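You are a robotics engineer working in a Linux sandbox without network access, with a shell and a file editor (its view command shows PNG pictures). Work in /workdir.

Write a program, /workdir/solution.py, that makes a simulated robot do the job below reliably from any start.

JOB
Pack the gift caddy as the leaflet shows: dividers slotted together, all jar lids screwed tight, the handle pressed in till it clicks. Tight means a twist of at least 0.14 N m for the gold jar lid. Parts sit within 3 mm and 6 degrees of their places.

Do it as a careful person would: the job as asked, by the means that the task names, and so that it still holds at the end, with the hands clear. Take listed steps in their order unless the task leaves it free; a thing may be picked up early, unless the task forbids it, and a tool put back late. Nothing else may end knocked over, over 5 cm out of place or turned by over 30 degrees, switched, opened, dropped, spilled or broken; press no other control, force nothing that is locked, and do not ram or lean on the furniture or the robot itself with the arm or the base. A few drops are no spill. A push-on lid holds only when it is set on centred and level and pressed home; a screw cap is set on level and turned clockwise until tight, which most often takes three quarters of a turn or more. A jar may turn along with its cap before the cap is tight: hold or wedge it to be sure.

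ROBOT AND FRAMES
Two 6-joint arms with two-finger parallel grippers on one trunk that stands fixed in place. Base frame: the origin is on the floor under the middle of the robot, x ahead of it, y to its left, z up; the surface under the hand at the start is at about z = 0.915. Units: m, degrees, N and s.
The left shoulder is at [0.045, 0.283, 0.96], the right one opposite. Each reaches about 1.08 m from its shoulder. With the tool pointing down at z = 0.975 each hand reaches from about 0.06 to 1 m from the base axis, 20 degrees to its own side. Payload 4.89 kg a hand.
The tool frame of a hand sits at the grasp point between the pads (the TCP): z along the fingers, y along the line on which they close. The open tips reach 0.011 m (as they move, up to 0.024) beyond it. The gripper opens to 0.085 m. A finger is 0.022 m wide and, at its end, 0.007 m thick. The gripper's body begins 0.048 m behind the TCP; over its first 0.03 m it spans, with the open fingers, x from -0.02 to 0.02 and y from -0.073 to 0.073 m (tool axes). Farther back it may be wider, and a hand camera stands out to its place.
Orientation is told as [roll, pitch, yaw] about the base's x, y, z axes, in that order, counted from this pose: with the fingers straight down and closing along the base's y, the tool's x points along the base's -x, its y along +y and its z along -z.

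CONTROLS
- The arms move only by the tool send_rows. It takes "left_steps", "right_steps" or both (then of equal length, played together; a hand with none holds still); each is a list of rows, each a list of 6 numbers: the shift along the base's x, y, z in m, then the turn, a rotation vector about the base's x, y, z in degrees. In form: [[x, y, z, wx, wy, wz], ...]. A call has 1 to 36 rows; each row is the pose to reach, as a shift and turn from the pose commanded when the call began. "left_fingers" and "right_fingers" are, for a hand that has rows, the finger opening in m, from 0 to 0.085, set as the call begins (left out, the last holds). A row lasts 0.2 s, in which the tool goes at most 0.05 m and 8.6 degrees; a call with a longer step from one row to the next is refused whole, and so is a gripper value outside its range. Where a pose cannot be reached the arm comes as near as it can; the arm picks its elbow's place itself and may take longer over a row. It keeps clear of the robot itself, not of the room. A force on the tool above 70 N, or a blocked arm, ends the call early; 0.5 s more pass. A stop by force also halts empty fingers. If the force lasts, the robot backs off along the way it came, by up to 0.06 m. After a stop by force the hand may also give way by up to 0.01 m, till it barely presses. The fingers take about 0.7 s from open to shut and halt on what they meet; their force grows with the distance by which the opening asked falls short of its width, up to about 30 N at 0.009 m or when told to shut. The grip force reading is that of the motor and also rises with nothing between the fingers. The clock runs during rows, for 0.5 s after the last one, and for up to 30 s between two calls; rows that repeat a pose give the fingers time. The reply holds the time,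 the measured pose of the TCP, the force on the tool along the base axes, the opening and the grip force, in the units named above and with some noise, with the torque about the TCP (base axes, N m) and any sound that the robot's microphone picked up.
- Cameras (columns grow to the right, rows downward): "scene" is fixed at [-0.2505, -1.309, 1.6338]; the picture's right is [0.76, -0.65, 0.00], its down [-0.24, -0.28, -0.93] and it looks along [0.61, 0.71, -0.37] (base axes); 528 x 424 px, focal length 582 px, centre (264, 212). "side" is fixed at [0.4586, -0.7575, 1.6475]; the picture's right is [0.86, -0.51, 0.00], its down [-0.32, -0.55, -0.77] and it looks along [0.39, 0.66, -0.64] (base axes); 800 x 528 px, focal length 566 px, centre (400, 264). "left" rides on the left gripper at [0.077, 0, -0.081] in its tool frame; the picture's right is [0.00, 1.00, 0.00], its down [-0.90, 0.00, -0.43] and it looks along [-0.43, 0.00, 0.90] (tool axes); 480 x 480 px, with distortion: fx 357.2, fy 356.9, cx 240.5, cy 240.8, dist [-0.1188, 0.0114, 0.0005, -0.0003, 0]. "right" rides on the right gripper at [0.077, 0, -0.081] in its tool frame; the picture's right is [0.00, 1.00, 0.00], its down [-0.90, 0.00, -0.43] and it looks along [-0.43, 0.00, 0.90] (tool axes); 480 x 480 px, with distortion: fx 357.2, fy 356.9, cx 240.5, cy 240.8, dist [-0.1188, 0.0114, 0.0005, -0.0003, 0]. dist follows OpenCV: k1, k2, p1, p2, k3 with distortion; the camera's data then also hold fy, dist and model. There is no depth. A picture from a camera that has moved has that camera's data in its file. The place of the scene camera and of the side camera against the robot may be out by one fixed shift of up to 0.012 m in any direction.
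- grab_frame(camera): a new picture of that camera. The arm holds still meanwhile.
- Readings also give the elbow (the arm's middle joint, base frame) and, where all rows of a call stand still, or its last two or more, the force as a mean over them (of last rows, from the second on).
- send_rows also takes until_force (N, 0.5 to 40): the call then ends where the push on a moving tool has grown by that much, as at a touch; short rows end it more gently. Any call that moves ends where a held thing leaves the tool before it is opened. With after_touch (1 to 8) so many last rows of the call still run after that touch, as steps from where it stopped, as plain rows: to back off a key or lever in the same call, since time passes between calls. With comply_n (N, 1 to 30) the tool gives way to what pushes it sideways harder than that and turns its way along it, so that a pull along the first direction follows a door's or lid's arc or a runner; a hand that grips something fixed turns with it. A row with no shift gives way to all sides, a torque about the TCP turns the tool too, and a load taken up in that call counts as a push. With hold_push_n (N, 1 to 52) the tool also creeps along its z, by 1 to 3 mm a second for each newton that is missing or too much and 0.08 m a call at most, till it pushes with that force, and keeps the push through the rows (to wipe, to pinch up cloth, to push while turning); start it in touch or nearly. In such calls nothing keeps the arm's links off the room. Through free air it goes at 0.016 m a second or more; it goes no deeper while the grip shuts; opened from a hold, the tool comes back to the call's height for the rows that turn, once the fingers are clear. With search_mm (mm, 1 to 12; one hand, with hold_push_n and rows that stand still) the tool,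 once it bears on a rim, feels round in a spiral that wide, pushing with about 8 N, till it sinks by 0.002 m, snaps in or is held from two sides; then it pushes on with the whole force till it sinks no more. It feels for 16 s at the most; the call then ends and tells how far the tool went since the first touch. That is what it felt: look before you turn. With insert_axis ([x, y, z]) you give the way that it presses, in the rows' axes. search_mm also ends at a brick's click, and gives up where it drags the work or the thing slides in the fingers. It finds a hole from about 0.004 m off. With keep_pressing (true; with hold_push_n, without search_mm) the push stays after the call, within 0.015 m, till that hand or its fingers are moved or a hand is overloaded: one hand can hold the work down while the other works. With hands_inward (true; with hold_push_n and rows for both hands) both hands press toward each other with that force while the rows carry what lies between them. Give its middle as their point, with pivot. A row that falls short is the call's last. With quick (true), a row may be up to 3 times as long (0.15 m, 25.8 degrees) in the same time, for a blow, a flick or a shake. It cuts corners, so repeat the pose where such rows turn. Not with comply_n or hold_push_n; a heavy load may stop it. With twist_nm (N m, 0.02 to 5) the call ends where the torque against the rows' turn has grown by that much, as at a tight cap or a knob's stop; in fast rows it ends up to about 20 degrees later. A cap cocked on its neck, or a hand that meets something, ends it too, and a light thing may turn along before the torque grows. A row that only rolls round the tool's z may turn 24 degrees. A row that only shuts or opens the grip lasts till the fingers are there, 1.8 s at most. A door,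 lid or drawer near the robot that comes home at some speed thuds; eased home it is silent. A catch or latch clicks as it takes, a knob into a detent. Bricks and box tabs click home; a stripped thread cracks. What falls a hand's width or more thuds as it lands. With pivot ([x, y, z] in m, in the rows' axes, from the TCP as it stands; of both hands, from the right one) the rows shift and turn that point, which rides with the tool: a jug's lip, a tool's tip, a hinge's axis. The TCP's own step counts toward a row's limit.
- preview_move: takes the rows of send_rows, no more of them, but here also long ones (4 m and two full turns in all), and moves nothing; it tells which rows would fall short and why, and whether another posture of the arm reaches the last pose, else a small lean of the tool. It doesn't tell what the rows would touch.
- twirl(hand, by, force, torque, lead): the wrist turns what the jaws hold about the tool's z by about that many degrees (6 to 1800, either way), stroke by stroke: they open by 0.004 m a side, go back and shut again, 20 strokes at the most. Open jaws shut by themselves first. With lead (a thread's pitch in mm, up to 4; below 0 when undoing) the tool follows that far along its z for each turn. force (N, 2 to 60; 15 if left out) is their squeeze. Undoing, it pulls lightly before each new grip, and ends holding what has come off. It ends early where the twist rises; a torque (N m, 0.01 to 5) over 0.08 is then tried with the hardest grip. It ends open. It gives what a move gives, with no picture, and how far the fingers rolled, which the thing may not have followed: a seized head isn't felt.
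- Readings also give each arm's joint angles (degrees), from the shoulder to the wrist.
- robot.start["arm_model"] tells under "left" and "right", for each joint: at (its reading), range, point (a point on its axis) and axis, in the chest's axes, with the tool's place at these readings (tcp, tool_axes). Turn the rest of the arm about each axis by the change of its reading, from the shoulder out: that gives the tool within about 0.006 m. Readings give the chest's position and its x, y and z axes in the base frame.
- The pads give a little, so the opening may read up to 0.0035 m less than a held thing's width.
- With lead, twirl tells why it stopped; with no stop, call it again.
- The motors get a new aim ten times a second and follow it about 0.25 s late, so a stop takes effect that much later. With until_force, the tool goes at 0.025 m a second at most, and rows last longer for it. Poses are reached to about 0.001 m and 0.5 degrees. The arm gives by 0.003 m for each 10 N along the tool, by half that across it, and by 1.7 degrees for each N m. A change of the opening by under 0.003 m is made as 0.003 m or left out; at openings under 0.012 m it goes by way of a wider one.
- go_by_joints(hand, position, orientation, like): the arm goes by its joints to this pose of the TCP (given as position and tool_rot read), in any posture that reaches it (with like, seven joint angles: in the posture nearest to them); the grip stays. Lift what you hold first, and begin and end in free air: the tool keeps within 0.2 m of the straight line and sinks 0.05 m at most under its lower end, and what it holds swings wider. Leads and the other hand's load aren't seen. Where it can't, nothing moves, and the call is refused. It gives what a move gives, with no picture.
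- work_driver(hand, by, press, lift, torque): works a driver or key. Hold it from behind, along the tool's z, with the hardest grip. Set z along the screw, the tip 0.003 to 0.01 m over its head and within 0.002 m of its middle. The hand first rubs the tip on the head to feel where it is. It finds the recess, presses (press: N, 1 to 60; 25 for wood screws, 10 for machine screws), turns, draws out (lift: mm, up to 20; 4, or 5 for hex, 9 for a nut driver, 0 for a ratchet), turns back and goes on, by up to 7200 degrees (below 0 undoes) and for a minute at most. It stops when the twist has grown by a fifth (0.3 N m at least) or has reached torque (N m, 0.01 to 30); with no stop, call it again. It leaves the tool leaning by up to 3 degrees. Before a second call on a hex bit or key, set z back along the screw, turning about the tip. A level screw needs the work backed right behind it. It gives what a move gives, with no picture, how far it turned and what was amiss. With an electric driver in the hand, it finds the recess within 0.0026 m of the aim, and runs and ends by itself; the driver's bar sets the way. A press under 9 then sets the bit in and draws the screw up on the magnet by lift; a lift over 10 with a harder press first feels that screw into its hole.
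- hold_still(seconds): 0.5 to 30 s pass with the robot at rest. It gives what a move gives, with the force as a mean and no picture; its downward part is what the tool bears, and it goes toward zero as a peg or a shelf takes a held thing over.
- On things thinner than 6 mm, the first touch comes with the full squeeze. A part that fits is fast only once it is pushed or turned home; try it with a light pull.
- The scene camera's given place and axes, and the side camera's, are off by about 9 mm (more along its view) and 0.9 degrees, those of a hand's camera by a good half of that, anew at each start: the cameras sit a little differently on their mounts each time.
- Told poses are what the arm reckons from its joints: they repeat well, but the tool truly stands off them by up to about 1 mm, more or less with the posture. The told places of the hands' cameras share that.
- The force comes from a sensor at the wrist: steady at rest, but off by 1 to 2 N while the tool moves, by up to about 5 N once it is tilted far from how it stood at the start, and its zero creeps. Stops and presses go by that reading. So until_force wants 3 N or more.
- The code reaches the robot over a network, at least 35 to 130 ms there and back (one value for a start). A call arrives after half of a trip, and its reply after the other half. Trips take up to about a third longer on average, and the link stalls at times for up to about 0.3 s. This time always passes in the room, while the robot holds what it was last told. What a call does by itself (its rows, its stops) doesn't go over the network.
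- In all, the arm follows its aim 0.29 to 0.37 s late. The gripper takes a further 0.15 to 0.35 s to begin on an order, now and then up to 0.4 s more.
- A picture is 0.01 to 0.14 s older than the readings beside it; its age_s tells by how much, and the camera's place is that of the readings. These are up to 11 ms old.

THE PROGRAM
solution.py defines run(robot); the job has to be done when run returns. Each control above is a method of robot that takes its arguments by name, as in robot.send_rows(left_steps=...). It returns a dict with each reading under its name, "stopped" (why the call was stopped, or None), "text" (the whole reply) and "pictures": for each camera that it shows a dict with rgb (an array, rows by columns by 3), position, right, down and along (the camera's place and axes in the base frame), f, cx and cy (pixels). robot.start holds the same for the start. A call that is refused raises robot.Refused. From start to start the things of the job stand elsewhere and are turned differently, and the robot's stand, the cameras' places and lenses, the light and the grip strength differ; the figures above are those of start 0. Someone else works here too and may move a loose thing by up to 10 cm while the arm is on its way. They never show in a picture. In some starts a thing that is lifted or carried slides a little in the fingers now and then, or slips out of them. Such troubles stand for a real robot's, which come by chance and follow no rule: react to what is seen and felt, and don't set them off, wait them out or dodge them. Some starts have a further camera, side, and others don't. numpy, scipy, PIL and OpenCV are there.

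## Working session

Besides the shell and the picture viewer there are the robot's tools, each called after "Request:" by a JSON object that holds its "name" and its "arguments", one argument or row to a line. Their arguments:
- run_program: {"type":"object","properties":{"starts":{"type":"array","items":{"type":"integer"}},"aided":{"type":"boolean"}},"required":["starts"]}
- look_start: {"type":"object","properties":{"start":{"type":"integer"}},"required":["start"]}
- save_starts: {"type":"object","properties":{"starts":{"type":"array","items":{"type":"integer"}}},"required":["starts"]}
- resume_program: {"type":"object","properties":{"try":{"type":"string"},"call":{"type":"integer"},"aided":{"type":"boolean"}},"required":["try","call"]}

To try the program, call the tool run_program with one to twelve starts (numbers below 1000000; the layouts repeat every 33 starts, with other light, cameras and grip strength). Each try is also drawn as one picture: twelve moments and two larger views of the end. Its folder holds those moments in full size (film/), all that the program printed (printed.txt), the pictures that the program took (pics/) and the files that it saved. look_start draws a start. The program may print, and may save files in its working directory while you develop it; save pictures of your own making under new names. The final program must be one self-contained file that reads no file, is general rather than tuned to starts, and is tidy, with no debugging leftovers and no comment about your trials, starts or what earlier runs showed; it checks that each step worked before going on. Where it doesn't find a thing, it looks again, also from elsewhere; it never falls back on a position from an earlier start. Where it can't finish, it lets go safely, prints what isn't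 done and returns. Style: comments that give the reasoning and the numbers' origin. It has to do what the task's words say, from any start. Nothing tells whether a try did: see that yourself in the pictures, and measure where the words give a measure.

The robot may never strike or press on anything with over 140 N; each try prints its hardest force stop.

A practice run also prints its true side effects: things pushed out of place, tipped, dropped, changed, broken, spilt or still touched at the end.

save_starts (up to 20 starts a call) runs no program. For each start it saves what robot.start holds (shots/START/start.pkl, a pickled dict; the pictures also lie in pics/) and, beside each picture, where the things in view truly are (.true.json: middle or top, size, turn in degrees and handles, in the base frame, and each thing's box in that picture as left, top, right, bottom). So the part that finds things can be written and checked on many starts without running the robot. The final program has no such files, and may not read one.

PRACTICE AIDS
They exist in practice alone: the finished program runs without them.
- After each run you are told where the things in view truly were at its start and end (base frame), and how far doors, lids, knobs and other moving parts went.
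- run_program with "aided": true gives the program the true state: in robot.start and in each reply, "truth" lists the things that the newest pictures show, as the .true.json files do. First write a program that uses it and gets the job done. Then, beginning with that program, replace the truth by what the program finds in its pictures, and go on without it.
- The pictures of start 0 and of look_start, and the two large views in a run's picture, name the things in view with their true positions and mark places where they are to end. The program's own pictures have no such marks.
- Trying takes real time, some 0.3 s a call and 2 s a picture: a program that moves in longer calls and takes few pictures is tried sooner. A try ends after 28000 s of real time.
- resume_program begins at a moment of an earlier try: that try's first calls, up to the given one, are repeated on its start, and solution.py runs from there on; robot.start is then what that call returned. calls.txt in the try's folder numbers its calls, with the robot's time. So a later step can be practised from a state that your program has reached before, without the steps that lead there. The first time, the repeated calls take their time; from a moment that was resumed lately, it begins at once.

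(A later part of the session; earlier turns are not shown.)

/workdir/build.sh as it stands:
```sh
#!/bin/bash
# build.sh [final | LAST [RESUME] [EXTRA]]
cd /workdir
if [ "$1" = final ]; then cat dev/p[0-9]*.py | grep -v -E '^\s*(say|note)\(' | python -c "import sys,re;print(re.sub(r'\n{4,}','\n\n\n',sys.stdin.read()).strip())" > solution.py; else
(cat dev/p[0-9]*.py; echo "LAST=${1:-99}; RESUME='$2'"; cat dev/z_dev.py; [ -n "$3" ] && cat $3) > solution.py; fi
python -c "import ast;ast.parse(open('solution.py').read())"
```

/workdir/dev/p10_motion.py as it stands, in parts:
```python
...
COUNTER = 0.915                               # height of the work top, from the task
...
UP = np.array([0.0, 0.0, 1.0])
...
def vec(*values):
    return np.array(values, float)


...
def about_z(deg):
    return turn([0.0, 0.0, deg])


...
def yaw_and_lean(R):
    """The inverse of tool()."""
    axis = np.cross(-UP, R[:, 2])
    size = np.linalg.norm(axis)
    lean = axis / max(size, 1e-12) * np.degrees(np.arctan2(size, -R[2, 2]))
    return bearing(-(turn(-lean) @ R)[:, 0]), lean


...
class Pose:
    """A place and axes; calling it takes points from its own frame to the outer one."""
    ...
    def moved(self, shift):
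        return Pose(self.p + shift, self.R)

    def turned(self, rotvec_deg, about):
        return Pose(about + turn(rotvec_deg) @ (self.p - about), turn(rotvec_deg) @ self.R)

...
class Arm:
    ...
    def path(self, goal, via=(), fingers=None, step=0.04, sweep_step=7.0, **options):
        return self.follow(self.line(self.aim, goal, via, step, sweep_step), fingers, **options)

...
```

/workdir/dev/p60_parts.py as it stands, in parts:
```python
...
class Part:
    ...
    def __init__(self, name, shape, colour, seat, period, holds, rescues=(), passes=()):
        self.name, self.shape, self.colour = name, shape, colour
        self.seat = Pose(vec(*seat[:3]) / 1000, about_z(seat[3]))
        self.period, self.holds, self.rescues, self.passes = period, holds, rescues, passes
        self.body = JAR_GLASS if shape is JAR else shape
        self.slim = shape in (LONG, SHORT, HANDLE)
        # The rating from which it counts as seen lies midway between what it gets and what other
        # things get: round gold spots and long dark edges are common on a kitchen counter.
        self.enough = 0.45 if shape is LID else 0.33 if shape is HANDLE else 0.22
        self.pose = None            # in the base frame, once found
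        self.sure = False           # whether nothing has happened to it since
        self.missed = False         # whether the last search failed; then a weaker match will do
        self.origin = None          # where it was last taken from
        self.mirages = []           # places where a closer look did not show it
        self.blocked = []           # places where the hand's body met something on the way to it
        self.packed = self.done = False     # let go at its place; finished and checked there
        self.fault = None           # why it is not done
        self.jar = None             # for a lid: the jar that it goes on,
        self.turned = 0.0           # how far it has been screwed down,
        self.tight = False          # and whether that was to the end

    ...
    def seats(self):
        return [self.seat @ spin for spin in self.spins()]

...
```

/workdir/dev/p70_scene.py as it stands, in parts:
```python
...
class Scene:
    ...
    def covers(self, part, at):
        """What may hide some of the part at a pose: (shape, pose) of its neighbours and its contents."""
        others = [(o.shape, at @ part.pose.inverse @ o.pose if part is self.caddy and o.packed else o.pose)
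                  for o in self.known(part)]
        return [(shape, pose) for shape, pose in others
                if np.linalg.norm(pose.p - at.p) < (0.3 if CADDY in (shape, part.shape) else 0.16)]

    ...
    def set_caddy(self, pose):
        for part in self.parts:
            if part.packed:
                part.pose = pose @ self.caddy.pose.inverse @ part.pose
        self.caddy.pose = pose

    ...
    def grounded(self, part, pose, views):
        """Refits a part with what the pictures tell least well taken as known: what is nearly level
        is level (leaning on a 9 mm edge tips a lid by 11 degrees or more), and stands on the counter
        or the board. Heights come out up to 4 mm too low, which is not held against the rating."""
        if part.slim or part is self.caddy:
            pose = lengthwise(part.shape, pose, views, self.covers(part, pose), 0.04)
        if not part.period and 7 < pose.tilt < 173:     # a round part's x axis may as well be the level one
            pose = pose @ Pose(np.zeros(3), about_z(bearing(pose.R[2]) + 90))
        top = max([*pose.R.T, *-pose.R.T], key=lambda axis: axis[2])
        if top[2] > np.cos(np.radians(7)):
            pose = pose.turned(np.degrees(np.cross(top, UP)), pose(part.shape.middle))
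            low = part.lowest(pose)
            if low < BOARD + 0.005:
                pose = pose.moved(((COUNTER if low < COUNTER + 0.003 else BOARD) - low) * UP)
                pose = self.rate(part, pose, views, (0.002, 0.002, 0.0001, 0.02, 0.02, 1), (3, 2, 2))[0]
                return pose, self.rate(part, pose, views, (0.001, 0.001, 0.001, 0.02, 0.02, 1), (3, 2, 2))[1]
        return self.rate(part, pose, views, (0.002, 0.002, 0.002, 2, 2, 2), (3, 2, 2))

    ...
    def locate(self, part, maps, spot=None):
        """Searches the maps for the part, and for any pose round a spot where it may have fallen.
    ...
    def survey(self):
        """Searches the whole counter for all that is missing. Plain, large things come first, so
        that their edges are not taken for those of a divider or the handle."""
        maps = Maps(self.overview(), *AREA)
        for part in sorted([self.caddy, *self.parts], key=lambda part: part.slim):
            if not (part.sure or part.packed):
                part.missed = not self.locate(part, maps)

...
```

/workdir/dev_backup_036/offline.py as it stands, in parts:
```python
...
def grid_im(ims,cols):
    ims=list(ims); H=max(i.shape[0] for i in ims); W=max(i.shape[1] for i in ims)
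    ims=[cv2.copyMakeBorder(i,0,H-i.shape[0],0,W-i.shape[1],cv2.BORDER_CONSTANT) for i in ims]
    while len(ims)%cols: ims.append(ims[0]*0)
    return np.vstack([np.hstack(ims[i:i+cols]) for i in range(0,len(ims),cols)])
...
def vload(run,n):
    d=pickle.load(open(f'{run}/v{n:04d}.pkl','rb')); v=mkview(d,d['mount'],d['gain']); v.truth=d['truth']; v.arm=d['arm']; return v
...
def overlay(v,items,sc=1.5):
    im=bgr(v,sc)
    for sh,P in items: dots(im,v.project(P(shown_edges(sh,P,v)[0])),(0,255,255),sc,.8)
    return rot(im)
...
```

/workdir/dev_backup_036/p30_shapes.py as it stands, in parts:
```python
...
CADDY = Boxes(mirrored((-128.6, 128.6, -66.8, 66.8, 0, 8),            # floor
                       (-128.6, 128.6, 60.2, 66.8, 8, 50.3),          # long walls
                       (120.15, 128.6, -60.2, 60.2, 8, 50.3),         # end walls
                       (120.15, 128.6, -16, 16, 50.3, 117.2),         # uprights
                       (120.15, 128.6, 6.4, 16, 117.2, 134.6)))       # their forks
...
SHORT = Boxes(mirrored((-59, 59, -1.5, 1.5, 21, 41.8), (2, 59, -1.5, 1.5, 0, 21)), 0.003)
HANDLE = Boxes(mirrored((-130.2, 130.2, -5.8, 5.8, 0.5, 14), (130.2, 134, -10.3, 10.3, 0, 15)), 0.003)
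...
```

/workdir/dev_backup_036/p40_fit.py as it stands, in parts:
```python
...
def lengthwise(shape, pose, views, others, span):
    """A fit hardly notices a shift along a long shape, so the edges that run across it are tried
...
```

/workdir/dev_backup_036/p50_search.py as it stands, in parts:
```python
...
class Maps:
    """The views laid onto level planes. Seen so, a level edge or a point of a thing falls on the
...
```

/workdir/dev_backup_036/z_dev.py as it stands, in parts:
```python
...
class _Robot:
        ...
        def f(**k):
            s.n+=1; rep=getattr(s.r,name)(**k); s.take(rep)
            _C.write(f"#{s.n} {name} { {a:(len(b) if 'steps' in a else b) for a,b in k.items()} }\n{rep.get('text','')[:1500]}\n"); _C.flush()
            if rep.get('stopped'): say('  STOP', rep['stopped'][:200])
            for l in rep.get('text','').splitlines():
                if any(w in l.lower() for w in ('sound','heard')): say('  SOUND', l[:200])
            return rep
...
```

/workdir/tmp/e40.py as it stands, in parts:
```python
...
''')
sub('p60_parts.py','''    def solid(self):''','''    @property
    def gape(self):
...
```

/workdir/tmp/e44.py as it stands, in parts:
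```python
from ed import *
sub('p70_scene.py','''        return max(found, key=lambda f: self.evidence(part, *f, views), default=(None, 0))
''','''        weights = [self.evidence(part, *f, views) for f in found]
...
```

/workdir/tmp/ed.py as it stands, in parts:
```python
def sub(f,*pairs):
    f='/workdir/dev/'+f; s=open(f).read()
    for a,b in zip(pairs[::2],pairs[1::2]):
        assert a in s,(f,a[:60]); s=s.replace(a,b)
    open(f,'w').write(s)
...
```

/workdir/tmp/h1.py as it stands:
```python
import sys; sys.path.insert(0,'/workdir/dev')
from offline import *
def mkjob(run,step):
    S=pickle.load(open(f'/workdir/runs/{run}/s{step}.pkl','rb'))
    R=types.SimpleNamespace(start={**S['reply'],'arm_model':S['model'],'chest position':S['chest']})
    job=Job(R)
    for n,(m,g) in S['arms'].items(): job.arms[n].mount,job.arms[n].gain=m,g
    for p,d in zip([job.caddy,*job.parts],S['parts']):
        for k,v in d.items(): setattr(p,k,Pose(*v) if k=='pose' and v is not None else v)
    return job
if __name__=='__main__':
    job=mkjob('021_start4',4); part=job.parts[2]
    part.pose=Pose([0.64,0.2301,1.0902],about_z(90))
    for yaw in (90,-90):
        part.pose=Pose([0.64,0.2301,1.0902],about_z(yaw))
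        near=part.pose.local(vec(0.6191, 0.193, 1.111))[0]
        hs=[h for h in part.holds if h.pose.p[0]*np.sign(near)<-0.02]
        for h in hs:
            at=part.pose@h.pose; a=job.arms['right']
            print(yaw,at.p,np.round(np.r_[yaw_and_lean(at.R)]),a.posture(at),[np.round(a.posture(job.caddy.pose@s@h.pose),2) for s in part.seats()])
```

```bash
cd /workdir/tmp; cat > e45.py <<'EOF'
from ed import *
sub('p70_scene.py','''        if part.slim or part is self.caddy:
            pose = lengthwise(part.shape, pose, views, self.covers(part, pose), 0.04)
''','''        if part.slim or part is self.caddy:     # a filled caddy looks much the same two cells further along
            pose = lengthwise(part.shape, pose, views, self.covers(part, pose), 0.04 if part.slim else 0.13)
''')
sub('p60_parts.py','0.33 if shape is HANDLE else 0.22','0.33 if shape in (HANDLE, CADDY) else 0.22')
EOF
python e45.py; ls ../runs/039_start151/v*.pkl | xargs -n1 basename | tr '\n' ' '; cat > t8.py <<'EOF'
from h1 import *
import offline
d='/workdir/runs/039_start151'
rng=np.random.default_rng(1)
for ns in ((3,5,7),(9,11,13),(41,43,45),(48,50,52),(81,83,85),(87,89,91)):
  V=[vload(d,n) for n in ns]; row=[]
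  for k in range(5):
    job=mkjob('038_start151',25); true=job.caddy.pose; job.caddy.origin=true
    x=rng.normal(size=3)*[25,25,8]
    job.set_caddy(true.moved(vec(*x[:2],0)/1000).turned([0,0,x[2]],true.p)); last=job.caddy.pose.p
    ok=job.locate(job.caddy,Maps(V,last[:2]-0.16,last[:2]+0.16),last)
    row.append((ok,round(1000*np.linalg.norm((job.caddy.pose.p-true.p)[:2]),1)))
  print(ns,row,flush=True)
EOF
time python t8.py
```

```text
v0003.pkl v0005.pkl v0007.pkl v0009.pkl v0011.pkl v0013.pkl v0015.pkl v0017.pkl v0019.pkl v0021.pkl v0023.pkl v0025.pkl v0028.pkl v0030.pkl v0032.pkl v0034.pkl v0036.pkl v0038.pkl v0041.pkl v0043.pkl v0045.pkl v0048.pkl v0050.pkl v0052.pkl v0055.pkl v0057.pkl v0059.pkl v0061.pkl v0063.pkl v0065.pkl v0068.pkl v0070.pkl v0072.pkl v0074.pkl v0076.pkl v0078.pkl v0081.pkl v0083.pkl v0085.pkl v0087.pkl v0089.pkl v0091.pkl (3, 5, 7) [(True, np.float64(0.6)), (True, np.float64(0.6)), (True, np.float64(0.6)), (True, np.float64(0.6)), (True, np.float64(0.6))]
(9, 11, 13) [(True, np.float64(0.6)), (True, np.float64(0.6)), (True, np.float64(0.6)), (True, np.float64(0.6)), (True, np.float64(0.6))]
(41, 43, 45) [(True, np.float64(0.5)), (True, np.float64(0.5)), (True, np.float64(0.5)), (True, np.float64(0.5)), (True, np.float64(0.5))]
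(48, 50, 52) [(True, np.float64(0.5)), (True, np.float64(0.5)), (True, np.float64(0.5)), (True, np.float64(0.5)), (True, np.float64(0.5))]
(81, 83, 85) [(True, np.float64(0.7)), (True, np.float64(0.7)), (True, np.float64(0.7)), (True, np.float64(0.7)), (True, np.float64(0.7))]
(87, 89, 91) [(True, np.float64(0.6)), (True, np.float64(0.6)), (True, np.float64(0.6)), (True, np.float64(0.6)), (True, np.float64(0.6))]
real	1m36.377s
user	1m54.217s
sys	0m1.554s
```

```bash
cd /workdir/tmp; cat > t9.py <<'EOF'
from h1 import *
import offline
d='/workdir/runs/038_start160'
V=[vload(d,n) for n in (150,152,154)]
job=mkjob('038_start160',4); job.caddy.origin=job.caddy.pose
part=job.parts[2]; part.origin=part.pose; part.pose=Pose([0.695,0.0317,0.9807],about_z(0))
last=job.caddy.pose.p; print(last)
print(job.locate(job.caddy,Maps(V,last[:2]-0.16,last[:2]+0.16),last),job.caddy.pose.p,job.caddy.pose.yaw)
last=part.pose(part.shape.middle)*[1,1,0]+COUNTER*UP
print(job.locate(part,Maps(V,last[:2]-0.16,last[:2]+0.16),last),part.pose.p,part.pose.yaw,part.pose.tilt)
plan=job.plan(part,part.holds,[job.caddy.pose@s for s in part.seats()])
print(plan and (plan.arm.name,(part.pose@plan.hold.pose).p,yaw_and_lean((part.pose@plan.hold.pose).R)))
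cv2.imwrite('a.png',grid_im([overlay(v,[(SHORT,part.pose),(CADDY,job.caddy.pose)],0.9) for v in V],3))
EOF
time python t9.py
```

```text
[0.5859 0.0321 0.9165]
True [0.5672 0.0316 0.9152] 90.13145531937137
True [0.6622 0.0309 0.9474] -0.5045663001216785 34.83493590907922
('left', array([0.7107, 0.0309, 0.9694]), (-0.25969564737965073, array([-0.3607, 10.8344,  0.    ])))
real	0m15.504s
user	0m16.012s
sys	0m0.230s
```

View /workdir/tmp/a.png

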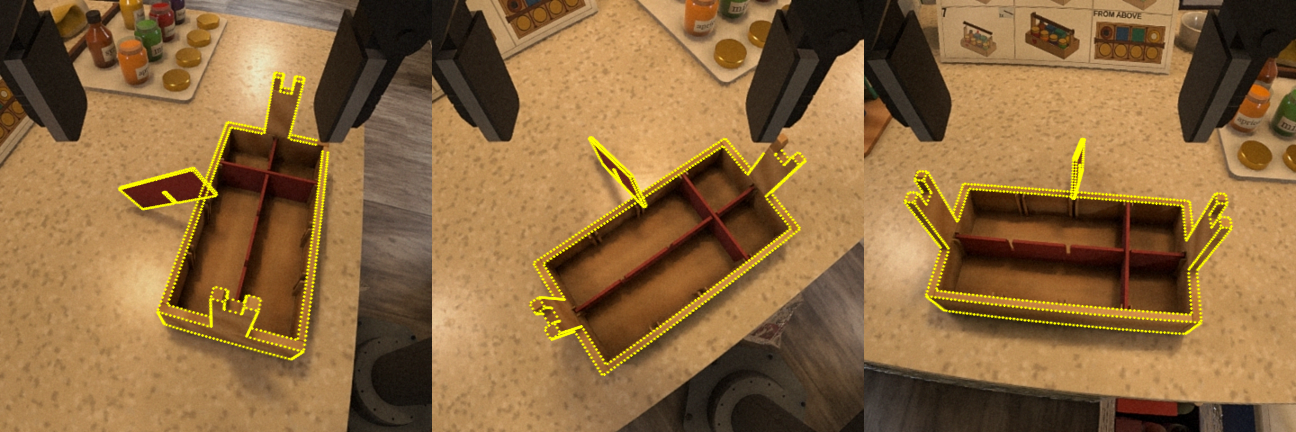

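```bash
cd /workdir/tmp; cat sv.py; cat > sv2.py <<'EOF'
from h1 import *
import glob,re
for d in sorted(glob.glob('/workdir/runs/038*')):
    run=os.path.basename(d); job=mkjob(run,0); ref=mkjob(run,1)
    ns=sorted(int(f[-8:-4]) for f in glob.glob(d+'/v*.pkl'))[10:22]
    V=[vload(d,n) for n in ns]; job.overview=lambda:V; job.survey()
    out=[]
    for p,q in zip([job.caddy,*job.parts],[ref.caddy,*ref.parts]):
        if not p.sure or np.linalg.norm(p.pose.p-q.pose.p)>0.002: out.append((p.name,p.sure,p.pose and np.round(p.pose.p,3),np.round(q.pose.p,3)))
    print(run,out,flush=True)
EOF
time python sv2.py
```

```text
from h1 import *
import offline
def survey_test(run):
    R='/workdir/runs/'+run; ns=sorted(int(f[-8:-4]) for f in glob.glob(R+'/v*.pkl'))[10:22]
    ns=ns if run>'020' else (12,14,16,18,20,22,34,36,38,40,42,44)
    V=[vload(R,n) for n in ns]; job=mkjob(run,0); job.overview=lambda:V
    T=[t for v in V for t in v.truth]; out=[]; bad=[]
    def show(part,pose,r,tag=''):
        if pose is None or r<=part.enough: return bad.append((part.name,'none',round(r,2)))
        c=pose(part.shape.middle); ts=truth_of(part,T)
        out.append(round(float(r),2))
        if not ts: return
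        t=min(ts,key=lambda t:np.linalg.norm(c[:2]-t['centre'][:2])); e=np.linalg.norm(c[:2]-t['centre'][:2])
        if part.shape is not CADDY and (e>.003 or abs(pose.tilt-t['tilt'])>4 or (part.period and abs(wrap(pose.yaw-t['yaw'],part.period))>3)) and not(part.shape is LID and e>.04): bad.append((part.name,round(e*1000,1),round(pose.tilt),t['tilt'],round(wrap(pose.yaw-t['yaw'],part.period or 360))))
    offline.note=show; t=time.time(); job.survey(); print(run,round(time.time()-t),'s',out,bad,flush=True)
if __name__=='__main__':
    for run in sys.argv[1:]: survey_test(run)
038_start150 []
038_start151 []
038_start152 []
038_start153 []
038_start154 [('maple syrup', False, None, array([ 0.92 , -0.213,  0.924]))]
038_start155 []
038_start156 []
038_start157 []
038_start158 []
038_start159 []
038_start160 []
038_start161 [('short divider 3', False, None, array([0.912, 0.763, 0.925]))]
real	5m43.558s
user	5m41.440s
sys	0m1.211s
```

```bash
cd /workdir; ./build.sh final; python tmp/lint.py; cp solution.py tmp/final_040_untested.py; ./build.sh 99; rm -rf runs/0{18,20,21,22,25,27,28,29}_*/pics
```

```text
unused top run
```

Request:
{"name": "run_program", "arguments": {
  "starts": [162,163,164,165,166,167,168,169,170,171,172,173]
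}}

```text
start 162: the program ran to its end; ended at 1494 s after 649 calls; force stops 0; side effects: none; picture: runs/040_start162/film.png
truly, at the start (base frame, m): pine gift caddy middle [0.726, 0.079, 0.983], turned 22.0 degrees; long card divider middle [0.903, 0.476, 0.945], turned -98.0 degrees; short card divider middle [0.853, 0.554, 0.945], turned -98.0 degrees; short card divider middle [0.799, 0.561, 0.945], turned -98.0 degrees; short card divider middle [0.744, 0.569, 0.945], turned -98.0 degrees; strawberry jam jar middle [0.839, -0.357, 0.957], turned -87.0 degrees; apricot jam jar middle [0.832, -0.217, 0.957], turned -87.0 degrees; blueberry jam jar middle [0.843, -0.427, 0.957], turned -87.0 degrees; mint jelly jar middle [0.836, -0.287, 0.957], turned -87.0 degrees; maple syrup bottle middle [0.91, -0.249, 0.97], turned -87.0 degrees; blue tea tin middle [0.761, 0.42, 0.962], turned -98.0 degrees; teal cocoa tin middle [0.837, 0.41, 0.962], turned -98.0 degrees; honey bottle middle [0.917, -0.388, 0.97], turned -87.0 degrees; gold jar lid middle [0.76, -0.221, 0.93], turned -87.0 degrees; gold jar lid middle [0.764, -0.291, 0.93], turned -87.0 degrees; gold jar lid middle [0.767, -0.361, 0.93], turned -87.0 degrees
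truly, at the end (base frame, m): pine gift caddy middle [0.587, 0.031, 0.983], turned 90.0 degrees; long card divider middle [0.587, 0.031, 0.944], turned 90.0 degrees; short card divider middle [0.587, 0.031, 0.944], turned -180.0 degrees; short card divider middle [0.587, 0.091, 0.944], turned -180.0 degrees; short card divider middle [0.586, -0.029, 0.944], turned -180.0 degrees; strawberry jam jar middle [0.617, -0.059, 0.956], turned -47.0 degrees; apricot jam jar middle [0.617, 0.001, 0.956], turned -71.0 degrees; blueberry jam jar middle [0.617, 0.061, 0.956], turned -50.0 degrees; mint jelly jar middle [0.617, 0.121, 0.956], turned -122.0 degrees; maple syrup bottle middle [0.556, -0.06, 0.969], turned -98.0 degrees; blue tea tin middle [0.557, 0.001, 0.961], turned -180.0 degrees; teal cocoa tin middle [0.556, 0.061, 0.961], turned -90.0 degrees; honey bottle middle [0.555, 0.122, 0.969], turned -38.0 degrees; gold jar lid middle [0.617, -0.059, 0.986], turned 21.0 degrees; gold jar lid middle [0.617, 0.001, 0.986], turned 74.0 degrees; gold jar lid middle [0.617, 0.061, 0.986], turned 54.0 degrees
The caddy is packed.

start 163: the program ran to its end; ended at 1551 s after 651 calls; force stops 0; side effects: none; picture: runs/040_start163/film.png
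truly, at the start (base frame, m): pine gift caddy middle [0.731, -0.025, 0.983], turned -10.0 degrees; long card divider middle [0.88, 0.367, 0.945], turned -85.0 degrees; short card divider middle [0.814, 0.431, 0.945], turned -85.0 degrees; short card divider middle [0.759, 0.427, 0.945], turned -85.0 degrees; short card divider middle [0.704, 0.422, 0.945], turned -85.0 degrees; strawberry jam jar middle [0.853, -0.43, 0.957], turned -86.0 degrees; apricot jam jar middle [0.842, -0.29, 0.957], turned -86.0 degrees; blueberry jam jar middle [0.905, -0.588, 0.938], turned 4.0 degrees; mint jelly jar middle [0.847, -0.36, 0.957], turned -86.0 degrees; maple syrup bottle middle [0.921, -0.319, 0.97], turned -86.0 degrees; blue tea tin middle [0.755, 0.281, 0.962], turned -85.0 degrees; teal cocoa tin middle [0.831, 0.287, 0.962], turned -85.0 degrees; honey bottle middle [0.931, -0.459, 0.97], turned -86.0 degrees; gold jar lid middle [0.77, -0.295, 0.93], turned -86.0 degrees; gold jar lid middle [0.776, -0.365, 0.93], turned -86.0 degrees; gold jar lid middle [0.781, -0.435, 0.93], turned -86.0 degrees
truly, at the end (base frame, m): pine gift caddy middle [0.586, 0.03, 0.983], turned 90.0 degrees; long card divider middle [0.586, 0.03, 0.944], turned 90.0 degrees; short card divider middle [0.586, -0.03, 0.944], turned 180.0 degrees; short card divider middle [0.586, 0.03, 0.944], turned 180.0 degrees; short card divider middle [0.587, 0.09, 0.944], turned -180.0 degrees; strawberry jam jar middle [0.617, -0.061, 0.956], turned -50.0 degrees; apricot jam jar middle [0.617, -0.001, 0.956], turned -60.0 degrees; blueberry jam jar middle [0.616, 0.06, 0.956], turned 60.0 degrees; mint jelly jar middle [0.617, 0.12, 0.956], turned -105.0 degrees; maple syrup bottle middle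 [0.555, -0.061, 0.969], turned -95.0 degrees; blue tea tin middle [0.554, -0.001, 0.961], turned 180.0 degrees; teal cocoa tin middle [0.556, 0.06, 0.961], turned -90.0 degrees; honey bottle middle [0.556, 0.121, 0.969], turned -36.0 degrees; gold jar lid middle [0.617, -0.061, 0.986], turned 69.0 degrees; gold jar lid middle [0.616, 0.06, 0.986], turned 60.0 degrees; gold jar lid middle [0.617, -0.001, 0.986], turned 78.0 degrees
The caddy is packed.

start 164: the program ran to its end; ended at 1512 s after 648 calls; force stops 0; side effects: none; picture: runs/040_start164/film.png
truly, at the start (base frame, m): pine gift caddy middle [0.745, 0.093, 0.983], turned -6.0 degrees; long card divider middle [0.881, 0.457, 0.945], turned -81.0 degrees; short card divider middle [0.811, 0.517, 0.945], turned -81.0 degrees; short card divider middle [0.757, 0.509, 0.945], turned -81.0 degrees; short card divider middle [0.703, 0.501, 0.945], turned -81.0 degrees; strawberry jam jar middle [0.827, -0.401, 0.957], turned -87.0 degrees; apricot jam jar middle [0.819, -0.262, 0.957], turned -87.0 degrees; blueberry jam jar middle [0.835, -0.487, 0.957], turned -135.0 degrees; mint jelly jar middle [0.823, -0.332, 0.957], turned -87.0 degrees; maple syrup bottle middle [0.897, -0.292, 0.97], turned -87.0 degrees; blue tea tin middle [0.762, 0.363, 0.962], turned -81.0 degrees; teal cocoa tin middle [0.837, 0.375, 0.962], turned -81.0 degrees; honey bottle middle [0.905, -0.432, 0.97], turned -87.0 degrees; gold jar lid middle [0.747, -0.266, 0.93], turned -87.0 degrees; gold jar lid middle [0.751, -0.336, 0.93], turned -87.0 degrees; gold jar lid middle [0.756, -0.406, 0.93], turned -87.0 degrees
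truly, at the end (base frame, m): pine gift caddy middle [0.586, 0.03, 0.983], turned 90.0 degrees; long card divider middle [0.586, 0.03, 0.944], turned 90.0 degrees; short card divider middle [0.586, 0.03, 0.944], turned 179.0 degrees; short card divider middle [0.586, 0.09, 0.944], turned 180.0 degrees; short card divider middle [0.586, -0.03, 0.944], turned 179.0 degrees; strawberry jam jar middle [0.617, -0.06, 0.956], turned -45.0 degrees; apricot jam jar middle [0.617, 0.0, 0.956], turned -61.0 degrees; blueberry jam jar middle [0.617, 0.059, 0.956], turned -98.0 degrees; mint jelly jar middle [0.618, 0.118, 0.956], turned -118.0 degrees; maple syrup bottle middle [0.556, -0.061, 0.969], turned -117.0 degrees; blue tea tin middle [0.556, -0.002, 0.961], turned 180.0 degrees; teal cocoa tin middle [0.556, 0.06, 0.961], turned -91.0 degrees; honey bottle middle [0.556, 0.121, 0.969], turned -37.0 degrees; gold jar lid middle [0.617, 0.0, 0.986], turned 20.0 degrees; gold jar lid middle [0.618, 0.118, 0.986], turned 95.0 degrees; gold jar lid middle [0.617, -0.06, 0.986], turned 70.0 degrees
The caddy is packed.

start 165: the program ran to its end; ended at 1452 s after 645 calls; force stops 0; side effects: none; picture: runs/040_start165/film.png
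truly, at the start (base frame, m): pine gift caddy middle [0.733, 0.084, 0.983], turned -172.0 degrees; long card divider middle [0.884, 0.473, 0.945], turned -81.0 degrees; short card divider middle [0.814, 0.533, 0.945], turned -81.0 degrees; short card divider middle [0.759, 0.524, 0.945], turned -81.0 degrees; short card divider middle [0.705, 0.515, 0.945], turned -81.0 degrees; strawberry jam jar middle [0.853, -0.345, 0.957], turned -85.0 degrees; apricot jam jar middle [0.841, -0.206, 0.957], turned -85.0 degrees; blueberry jam jar middle [0.85, -0.443, 0.957], turned 177.0 degrees; mint jelly jar middle [0.847, -0.275, 0.957], turned -85.0 degrees; maple syrup bottle middle [0.92, -0.234, 0.97], turned -85.0 degrees; blue tea tin middle [0.766, 0.378, 0.962], turned -81.0 degrees; teal cocoa tin middle [0.841, 0.39, 0.962], turned -81.0 degrees; honey bottle middle [0.917, -0.4, 0.97], turned 97.0 degrees; gold jar lid middle [0.769, -0.212, 0.93], turned -85.0 degrees; gold jar lid middle [0.776, -0.282, 0.93], turned -85.0 degrees; gold jar lid middle [0.782, -0.351, 0.93], turned -85.0 degrees
truly, at the end (base frame, m): pine gift caddy middle [0.588, 0.032, 0.983], turned 90.0 degrees; long card divider middle [0.588, 0.032, 0.944], turned 90.0 degrees; short card divider middle [0.588, 0.032, 0.944], turned 180.0 degrees; short card divider middle [0.588, 0.092, 0.944], turned -180.0 degrees; short card divider middle [0.588, -0.028, 0.944], turned 180.0 degrees; strawberry jam jar middle [0.619, -0.058, 0.956], turned -53.0 degrees; apricot jam jar middle [0.618, 0.004, 0.956], turned 21.0 degrees; blueberry jam jar middle [0.619, 0.063, 0.956], turned -145.0 degrees; mint jelly jar middle [0.619, 0.123, 0.956], turned -127.0 degrees; maple syrup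 bottle middle [0.558, -0.058, 0.969], turned -95.0 degrees; blue tea tin middle [0.559, 0.002, 0.961], turned 180.0 degrees; teal cocoa tin middle [0.558, 0.062, 0.961], turned -90.0 degrees; honey bottle middle [0.557, 0.123, 0.969], turned 147.0 degrees; gold jar lid middle [0.619, 0.063, 0.986], turned 37.0 degrees; gold jar lid middle [0.618, 0.004, 0.986], turned 78.0 degrees; gold jar lid middle [0.619, -0.058, 0.986], turned 70.0 degrees
The caddy is packed.

start 166: the program ran to its end; ended at 1494 s after 641 calls; force stops 0; side effects: none; picture: runs/040_start166/film.png
truly, at the start (base frame, m): pine gift caddy middle [0.718, 0.072, 0.983], turned -166.0 degrees; long card divider middle [0.863, 0.456, 0.945], turned -102.0 degrees; short card divider middle [0.819, 0.537, 0.945], turned -102.0 degrees; short card divider middle [0.765, 0.549, 0.945], turned -102.0 degrees; short card divider middle [0.711, 0.56, 0.945], turned -102.0 degrees; strawberry jam jar middle [0.832, -0.36, 0.957], turned -90.0 degrees; apricot jam jar middle [0.832, -0.22, 0.957], turned -90.0 degrees; blueberry jam jar middle [0.83, -0.447, 0.957], turned -27.0 degrees; mint jelly jar middle [0.832, -0.29, 0.957], turned -90.0 degrees; maple syrup bottle middle [0.908, -0.255, 0.97], turned -90.0 degrees; blue tea tin middle [0.718, 0.41, 0.962], turned -102.0 degrees; teal cocoa tin middle [0.792, 0.395, 0.962], turned -102.0 degrees; honey bottle middle [0.915, -0.429, 0.97], turned -117.0 degrees; gold jar lid middle [0.76, -0.22, 0.93], turned -90.0 degrees; gold jar lid middle [0.76, -0.29, 0.93], turned -90.0 degrees; gold jar lid middle [0.76, -0.36, 0.93], turned -90.0 degrees
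truly, at the end (base frame, m): pine gift caddy middle [0.586, 0.029, 0.983], turned 90.0 degrees; long card divider middle [0.586, 0.029, 0.944], turned 90.0 degrees; short card divider middle [0.587, 0.089, 0.944], turned 180.0 degrees; short card divider middle [0.587, 0.029, 0.944], turned 180.0 degrees; short card divider middle [0.586, -0.031, 0.944], turned 180.0 degrees; strawberry jam jar middle [0.617, -0.062, 0.956], turned -52.0 degrees; apricot jam jar middle [0.617, 0.0, 0.956], turned -61.0 degrees; blueberry jam jar middle [0.617, 0.059, 0.956], turned 12.0 degrees; mint jelly jar middle [0.617, 0.119, 0.956], turned -120.0 degrees; maple syrup bottle middle [0.556, -0.061, 0.969], turned -100.0 degrees; blue tea tin middle [0.555, -0.002, 0.961], turned 180.0 degrees; teal cocoa tin middle [0.557, 0.06, 0.961], turned -90.0 degrees; honey bottle middle [0.556, 0.119, 0.969], turned -67.0 degrees; gold jar lid middle [0.617, 0.059, 0.986], turned 36.0 degrees; gold jar lid middle [0.617, -0.062, 0.986], turned 63.0 degrees; gold jar lid middle [0.617, 0.0, 0.986], turned 54.0 degrees
The caddy is packed.

start 167: the program ran to its end; ended at 1566 s after 687 calls; force stops 0; side effects: none; picture: runs/040_start167/film.png
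truly, at the start (base frame, m): pine gift caddy middle [0.771, 0.236, 0.983], turned -86.0 degrees; long card divider middle [0.905, 0.575, 0.945], turned -98.0 degrees; short card divider middle [0.856, 0.653, 0.945], turned -98.0 degrees; short card divider middle [0.801, 0.661, 0.945], turned -98.0 degrees; short card divider middle [0.747, 0.668, 0.945], turned -98.0 degrees; strawberry jam jar middle [0.83, -0.235, 0.957], turned -93.0 degrees; apricot jam jar middle [0.838, -0.096, 0.957], turned -93.0 degrees; blueberry jam jar middle [0.813, -0.327, 0.957], turned 96.0 degrees; mint jelly jar middle [0.834, -0.165, 0.957], turned -93.0 degrees; maple syrup bottle middle [0.912, -0.135, 0.97], turned -93.0 degrees; blue tea tin middle [0.764, 0.52, 0.962], turned -98.0 degrees; teal cocoa tin middle [0.839, 0.509, 0.962], turned -98.0 degrees; honey bottle middle [0.904, -0.275, 0.97], turned -93.0 degrees; gold jar lid middle [0.766, -0.091, 0.93], turned -93.0 degrees; gold jar lid middle [0.762, -0.161, 0.93], turned -93.0 degrees; gold jar lid middle [0.758, -0.231, 0.93], turned -93.0 degrees
truly, at the end (base frame, m): pine gift caddy middle [0.586, 0.03, 0.983], turned 90.0 degrees; long card divider middle [0.586, 0.03, 0.944], turned 90.0 degrees; short card divider middle [0.585, -0.029, 0.944], turned 180.0 degrees; short card divider middle [0.586, 0.091, 0.944], turned 180.0 degrees; short card divider middle [0.586, 0.031, 0.944], turned 180.0 degrees; strawberry jam jar middle [0.616, -0.058, 0.956], turned -68.0 degrees; apricot jam jar middle [0.616, 0.001, 0.956], turned -75.0 degrees; blueberry jam jar middle [0.616, 0.061, 0.956], turned 127.0 degrees; mint jelly jar middle [0.617, 0.121, 0.956], turned -146.0 degrees; maple syrup bottle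 middle [0.555, -0.061, 0.969], turned -100.0 degrees; blue tea tin middle [0.555, 0.001, 0.961], turned -180.0 degrees; teal cocoa tin middle [0.555, 0.059, 0.961], turned -90.0 degrees; honey bottle middle [0.556, 0.122, 0.969], turned -53.0 degrees; gold jar lid middle [0.617, 0.121, 0.986], turned 73.0 degrees; gold jar lid middle [0.616, 0.061, 0.986], turned 14.0 degrees; gold jar lid middle [0.616, 0.001, 0.986], turned 12.0 degrees
The caddy is packed.

start 168: the program ran to its end; ended at 1361 s after 593 calls; force stops 0; side effects: none; picture: runs/040_start168/film.png
truly, at the start (base frame, m): pine gift caddy middle [0.806, 0.137, 0.983], turned -91.0 degrees; long card divider middle [0.887, 0.49, 0.945], turned -85.0 degrees; short card divider middle [0.821, 0.555, 0.945], turned -85.0 degrees; short card divider middle [0.766, 0.55, 0.945], turned -85.0 degrees; short card divider middle [0.712, 0.545, 0.945], turned -85.0 degrees; strawberry jam jar middle [0.829, -0.335, 0.957], turned -96.0 degrees; apricot jam jar middle [0.844, -0.196, 0.957], turned -96.0 degrees; blueberry jam jar middle [0.821, -0.405, 0.957], turned -96.0 degrees; mint jelly jar middle [0.836, -0.266, 0.957], turned -96.0 degrees; maple syrup bottle middle [0.916, -0.239, 0.97], turned -96.0 degrees; blue tea tin middle [0.762, 0.404, 0.962], turned -85.0 degrees; teal cocoa tin middle [0.838, 0.411, 0.962], turned -85.0 degrees; honey bottle middle [0.9, -0.439, 0.97], turned -10.0 degrees; gold jar lid middle [0.772, -0.188, 0.93], turned -96.0 degrees; gold jar lid middle [0.765, -0.258, 0.93], turned -96.0 degrees; gold jar lid middle [0.757, -0.328, 0.93], turned -96.0 degrees
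truly, at the end (base frame, m): pine gift caddy middle [0.586, 0.03, 0.983], turned 90.0 degrees; long card divider middle [0.586, 0.03, 0.944], turned 90.0 degrees; short card divider middle [0.586, -0.03, 0.944], turned -180.0 degrees; short card divider middle [0.586, 0.03, 0.944], turned -180.0 degrees; short card divider middle [0.586, 0.09, 0.944], turned -179.0 degrees; strawberry jam jar middle [0.618, -0.059, 0.956], turned -67.0 degrees; apricot jam jar middle [0.617, 0.002, 0.956], turned -75.0 degrees; blueberry jam jar middle [0.616, 0.061, 0.956], turned -51.0 degrees; mint jelly jar middle [0.616, 0.12, 0.956], turned -129.0 degrees; maple syrup bottle middle [0.557, -0.06, 0.969], turned -105.0 degrees; blue tea tin middle [0.556, 0.0, 0.961], turned -180.0 degrees; teal cocoa tin middle [0.556, 0.061, 0.961], turned -90.0 degrees; honey bottle middle [0.555, 0.122, 0.969], turned 41.0 degrees; gold jar lid middle [0.617, 0.002, 0.986], turned 19.0 degrees; gold jar lid middle [0.616, 0.061, 0.986], turned 17.0 degrees; gold jar lid middle [0.616, 0.12, 0.986], turned 87.0 degrees
The caddy is packed.

start 169: the program ran to its end; ended at 1580 s after 702 calls; force stops 0; side effects: none; picture: runs/040_start169/film.png
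truly, at the start (base frame, m): pine gift caddy middle [0.747, 0.168, 0.983], turned 15.0 degrees; long card divider middle [0.879, 0.593, 0.945], turned -81.0 degrees; short card divider middle [0.809, 0.652, 0.945], turned -81.0 degrees; short card divider middle [0.755, 0.644, 0.945], turned -81.0 degrees; short card divider middle [0.7, 0.635, 0.945], turned -81.0 degrees; strawberry jam jar middle [0.838, -0.25, 0.957], turned -94.0 degrees; apricot jam jar middle [0.847, -0.111, 0.957], turned -94.0 degrees; blueberry jam jar middle [0.925, -0.36, 0.957], turned 171.0 degrees; mint jelly jar middle [0.842, -0.181, 0.957], turned -94.0 degrees; maple syrup bottle middle [0.921, -0.151, 0.97], turned -94.0 degrees; blue tea tin middle [0.761, 0.498, 0.962], turned -81.0 degrees; teal cocoa tin middle [0.836, 0.51, 0.962], turned -81.0 degrees; honey bottle middle [0.911, -0.29, 0.97], turned -94.0 degrees; gold jar lid middle [0.775, -0.106, 0.93], turned -94.0 degrees; gold jar lid middle [0.771, -0.176, 0.93], turned -94.0 degrees; gold jar lid middle [0.766, -0.246, 0.93], turned -94.0 degrees
truly, at the end (base frame, m): pine gift caddy middle [0.587, 0.031, 0.983], turned 90.0 degrees; long card divider middle [0.587, 0.031, 0.944], turned 90.0 degrees; short card divider middle [0.587, 0.091, 0.944], turned 180.0 degrees; short card divider middle [0.587, -0.029, 0.944], turned 180.0 degrees; short card divider middle [0.587, 0.031, 0.944], turned -180.0 degrees; strawberry jam jar middle [0.618, -0.059, 0.956], turned -61.0 degrees; apricot jam jar middle [0.618, 0.001, 0.956], turned -63.0 degrees; blueberry jam jar middle [0.618, 0.06, 0.956], turned -151.0 degrees; mint jelly jar middle [0.618, 0.12, 0.956], turned -135.0 degrees; maple syrup bottle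 middle [0.555, -0.06, 0.969], turned -104.0 degrees; blue tea tin middle [0.556, 0.001, 0.961], turned -180.0 degrees; teal cocoa tin middle [0.557, 0.061, 0.961], turned -90.0 degrees; honey bottle middle [0.556, 0.121, 0.969], turned -58.0 degrees; gold jar lid middle [0.618, 0.001, 0.986], turned 10.0 degrees; gold jar lid middle [0.618, 0.06, 0.986], turned 10.0 degrees; gold jar lid middle [0.618, 0.12, 0.986], turned 89.0 degrees
The caddy is packed.

start 170: the program ran to its end; ended at 1597 s after 688 calls; force stops 0; side effects: none; picture: runs/040_start170/film.png
truly, at the start (base frame, m): pine gift caddy middle [0.75, 0.012, 0.983], turned 40.0 degrees; long card divider middle [0.874, 0.387, 0.945], turned -93.0 degrees; short card divider middle [0.818, 0.461, 0.945], turned -93.0 degrees; short card divider middle [0.763, 0.464, 0.945], turned -93.0 degrees; short card divider middle [0.708, 0.467, 0.945], turned -93.0 degrees; strawberry jam jar middle [0.829, -0.424, 0.957], turned -83.0 degrees; apricot jam jar middle [0.813, -0.285, 0.957], turned -83.0 degrees; blueberry jam jar middle [0.837, -0.494, 0.957], turned -83.0 degrees; mint jelly jar middle [0.821, -0.355, 0.957], turned -83.0 degrees; maple syrup bottle middle [0.893, -0.311, 0.97], turned -83.0 degrees; blue tea tin middle [0.738, 0.32, 0.962], turned -93.0 degrees; teal cocoa tin middle [0.814, 0.316, 0.962], turned -93.0 degrees; honey bottle middle [0.923, -0.42, 0.97], turned -173.0 degrees; gold jar lid middle [0.741, -0.293, 0.93], turned -83.0 degrees; gold jar lid middle [0.749, -0.363, 0.93], turned -83.0 degrees; gold jar lid middle [0.757, -0.432, 0.93], turned -83.0 degrees
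truly, at the end (base frame, m): pine gift caddy middle [0.586, 0.032, 0.983], turned 90.0 degrees; long card divider middle [0.586, 0.032, 0.944], turned 90.0 degrees; short card divider middle [0.586, 0.092, 0.944], turned 180.0 degrees; short card divider middle [0.586, 0.031, 0.944], turned 180.0 degrees; short card divider middle [0.585, -0.028, 0.944], turned 180.0 degrees; strawberry jam jar middle [0.616, -0.058, 0.956], turned -48.0 degrees; apricot jam jar middle [0.617, 0.002, 0.956], turned -58.0 degrees; blueberry jam jar middle [0.617, 0.062, 0.956], turned -36.0 degrees; mint jelly jar middle [0.617, 0.122, 0.956], turned -107.0 degrees; maple syrup bottle middle [0.555, -0.059, 0.969], turned -114.0 degrees; blue tea tin middle [0.555, 0.001, 0.961], turned 180.0 degrees; teal cocoa tin middle [0.555, 0.061, 0.961], turned -90.0 degrees; honey bottle middle [0.556, 0.122, 0.969], turned -124.0 degrees; gold jar lid middle [0.617, 0.002, 0.986], turned 70.0 degrees; gold jar lid middle [0.617, 0.062, 0.986], turned 64.0 degrees; gold jar lid middle [0.616, -0.058, 0.986], turned 70.0 degrees
The caddy is packed.

start 171: the program ran to its end; ended at 1574 s after 667 calls; force stops 0; side effects: none; picture: runs/040_start171/film.png
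truly, at the start (base frame, m): pine gift caddy middle [0.796, 0.184, 0.983], turned -87.0 degrees; long card divider middle [0.873, 0.533, 0.945], turned -89.0 degrees; short card divider middle [0.812, 0.602, 0.945], turned -89.0 degrees; short card divider middle [0.757, 0.601, 0.945], turned -89.0 degrees; short card divider middle [0.702, 0.6, 0.945], turned -89.0 degrees; strawberry jam jar middle [0.825, -0.292, 0.957], turned -93.0 degrees; apricot jam jar middle [0.833, -0.152, 0.957], turned -93.0 degrees; blueberry jam jar middle [0.821, -0.362, 0.957], turned -93.0 degrees; mint jelly jar middle [0.829, -0.222, 0.957], turned -93.0 degrees; maple syrup bottle middle [0.907, -0.191, 0.97], turned -93.0 degrees; blue tea tin middle [0.742, 0.456, 0.962], turned -89.0 degrees; teal cocoa tin middle [0.818, 0.457, 0.962], turned -89.0 degrees; honey bottle middle [0.908, -0.404, 0.97], turned 161.0 degrees; gold jar lid middle [0.762, -0.148, 0.93], turned -93.0 degrees; gold jar lid middle [0.758, -0.218, 0.93], turned -93.0 degrees; gold jar lid middle [0.753, -0.288, 0.93], turned -93.0 degrees
truly, at the end (base frame, m): pine gift caddy middle [0.585, 0.032, 0.983], turned 90.0 degrees; long card divider middle [0.586, 0.032, 0.944], turned 90.0 degrees; short card divider middle [0.585, 0.092, 0.944], turned -180.0 degrees; short card divider middle [0.586, 0.032, 0.944], turned 180.0 degrees; short card divider middle [0.586, -0.028, 0.944], turned -180.0 degrees; strawberry jam jar middle [0.617, -0.058, 0.956], turned -63.0 degrees; apricot jam jar middle [0.616, 0.001, 0.956], turned -64.0 degrees; blueberry jam jar middle [0.616, 0.062, 0.956], turned -49.0 degrees; mint jelly jar middle [0.616, 0.122, 0.956], turned -42.0 degrees; maple syrup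 bottle middle [0.556, -0.059, 0.969], turned -113.0 degrees; blue tea tin middle [0.556, 0.001, 0.961], turned -180.0 degrees; teal cocoa tin middle [0.555, 0.062, 0.961], turned -90.0 degrees; honey bottle middle [0.555, 0.122, 0.969], turned -149.0 degrees; gold jar lid middle [0.617, -0.058, 0.986], turned 12.0 degrees; gold jar lid middle [0.616, 0.062, 0.986], turned 29.0 degrees; gold jar lid middle [0.616, 0.001, 0.986], turned 72.0 degrees
The caddy is packed.

start 172: the program ran to its end; ended at 1795 s after 770 calls; force stops 0; side effects: none; picture: runs/040_start172/film.png
truly, at the start (base frame, m): pine gift caddy middle [0.753, 0.081, 0.983], turned 82.0 degrees; long card divider middle [0.881, 0.493, 0.945], turned -82.0 degrees; short card divider middle [0.811, 0.553, 0.945], turned -82.0 degrees; short card divider middle [0.757, 0.545, 0.945], turned -82.0 degrees; short card divider middle [0.703, 0.537, 0.945], turned -82.0 degrees; strawberry jam jar middle [0.846, -0.357, 0.957], turned -86.0 degrees; apricot jam jar middle [0.837, -0.218, 0.957], turned -86.0 degrees; blueberry jam jar middle [0.851, -0.427, 0.957], turned -86.0 degrees; mint jelly jar middle [0.841, -0.288, 0.957], turned -86.0 degrees; maple syrup bottle middle [0.915, -0.248, 0.97], turned -86.0 degrees; blue tea tin middle [0.761, 0.399, 0.962], turned -82.0 degrees; teal cocoa tin middle [0.836, 0.41, 0.962], turned -82.0 degrees; honey bottle middle [0.921, -0.427, 0.97], turned -119.0 degrees; gold jar lid middle [0.765, -0.222, 0.93], turned -86.0 degrees; gold jar lid middle [0.77, -0.292, 0.93], turned -86.0 degrees; gold jar lid middle [0.774, -0.362, 0.93], turned -86.0 degrees
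truly, at the end (base frame, m): pine gift caddy middle [0.586, 0.031, 0.983], turned 90.0 degrees; long card divider middle [0.586, 0.031, 0.944], turned 90.0 degrees; short card divider middle [0.586, 0.031, 0.944], turned -180.0 degrees; short card divider middle [0.586, 0.091, 0.944], turned -180.0 degrees; short card divider middle [0.586, -0.029, 0.944], turned -180.0 degrees; strawberry jam jar middle [0.617, -0.06, 0.956], turned -48.0 degrees; apricot jam jar middle [0.616, 0.001, 0.956], turned -60.0 degrees; blueberry jam jar middle [0.616, 0.062, 0.956], turned -49.0 degrees; mint jelly jar middle [0.616, 0.121, 0.956], turned -108.0 degrees; maple syrup bottle middle [0.555, -0.058, 0.969], turned -99.0 degrees; blue tea tin middle [0.556, 0.001, 0.961], turned -179.0 degrees; teal cocoa tin middle [0.556, 0.061, 0.961], turned -90.0 degrees; honey bottle middle [0.555, 0.121, 0.969], turned -72.0 degrees; gold jar lid middle [0.617, -0.06, 0.986], turned 9.0 degrees; gold jar lid middle [0.616, 0.001, 0.986], turned 80.0 degrees; gold jar lid middle [0.616, 0.062, 0.986], turned -20.0 degrees
The caddy is packed.

start 173: the program ran to its end; ended at 1498 s after 654 calls; force stops 0; side effects: none; picture: runs/040_start173/film.png
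truly, at the start (base frame, m): pine gift caddy middle [0.756, 0.091, 0.983], turned -176.0 degrees; long card divider middle [0.877, 0.422, 0.945], turned -85.0 degrees; short card divider middle [0.812, 0.487, 0.945], turned -85.0 degrees; short card divider middle [0.757, 0.483, 0.945], turned -85.0 degrees; short card divider middle [0.702, 0.478, 0.945], turned -85.0 degrees; strawberry jam jar middle [0.847, -0.399, 0.957], turned -81.0 degrees; apricot jam jar middle [0.824, -0.261, 0.957], turned -81.0 degrees; blueberry jam jar middle [0.858, -0.468, 0.957], turned -81.0 degrees; mint jelly jar middle [0.836, -0.33, 0.957], turned -81.0 degrees; maple syrup bottle middle [0.905, -0.283, 0.97], turned -81.0 degrees; blue tea tin middle [0.752, 0.337, 0.962], turned -85.0 degrees; teal cocoa tin middle [0.827, 0.343, 0.962], turned -85.0 degrees; honey bottle middle [0.928, -0.421, 0.97], turned -81.0 degrees; gold jar lid middle [0.753, -0.272, 0.93], turned -81.0 degrees; gold jar lid middle [0.765, -0.341, 0.93], turned -81.0 degrees; gold jar lid middle [0.776, -0.41, 0.93], turned -81.0 degrees
truly, at the end (base frame, m): pine gift caddy middle [0.586, 0.031, 0.983], turned 90.0 degrees; long card divider middle [0.586, 0.03, 0.944], turned 90.0 degrees; short card divider middle [0.586, 0.09, 0.944], turned 180.0 degrees; short card divider middle [0.586, 0.03, 0.944], turned -180.0 degrees; short card divider middle [0.586, -0.03, 0.944], turned 180.0 degrees; strawberry jam jar middle [0.617, -0.061, 0.956], turned -47.0 degrees; apricot jam jar middle [0.616, 0.001, 0.956], turned -51.0 degrees; blueberry jam jar middle [0.617, 0.061, 0.956], turned -40.0 degrees; mint jelly jar middle [0.616, 0.12, 0.956], turned -111.0 degrees; maple syrup bottle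 middle [0.555, -0.06, 0.969], turned -91.0 degrees; blue tea tin middle [0.555, -0.001, 0.961], turned -180.0 degrees; teal cocoa tin middle [0.556, 0.06, 0.961], turned -90.0 degrees; honey bottle middle [0.555, 0.122, 0.969], turned -25.0 degrees; gold jar lid middle [0.617, -0.061, 0.986], turned 70.0 degrees; gold jar lid middle [0.617, 0.061, 0.986], turned 54.0 degrees; gold jar lid middle [0.616, 0.001, 0.986], turned 65.0 degrees
The caddy is packed.
```

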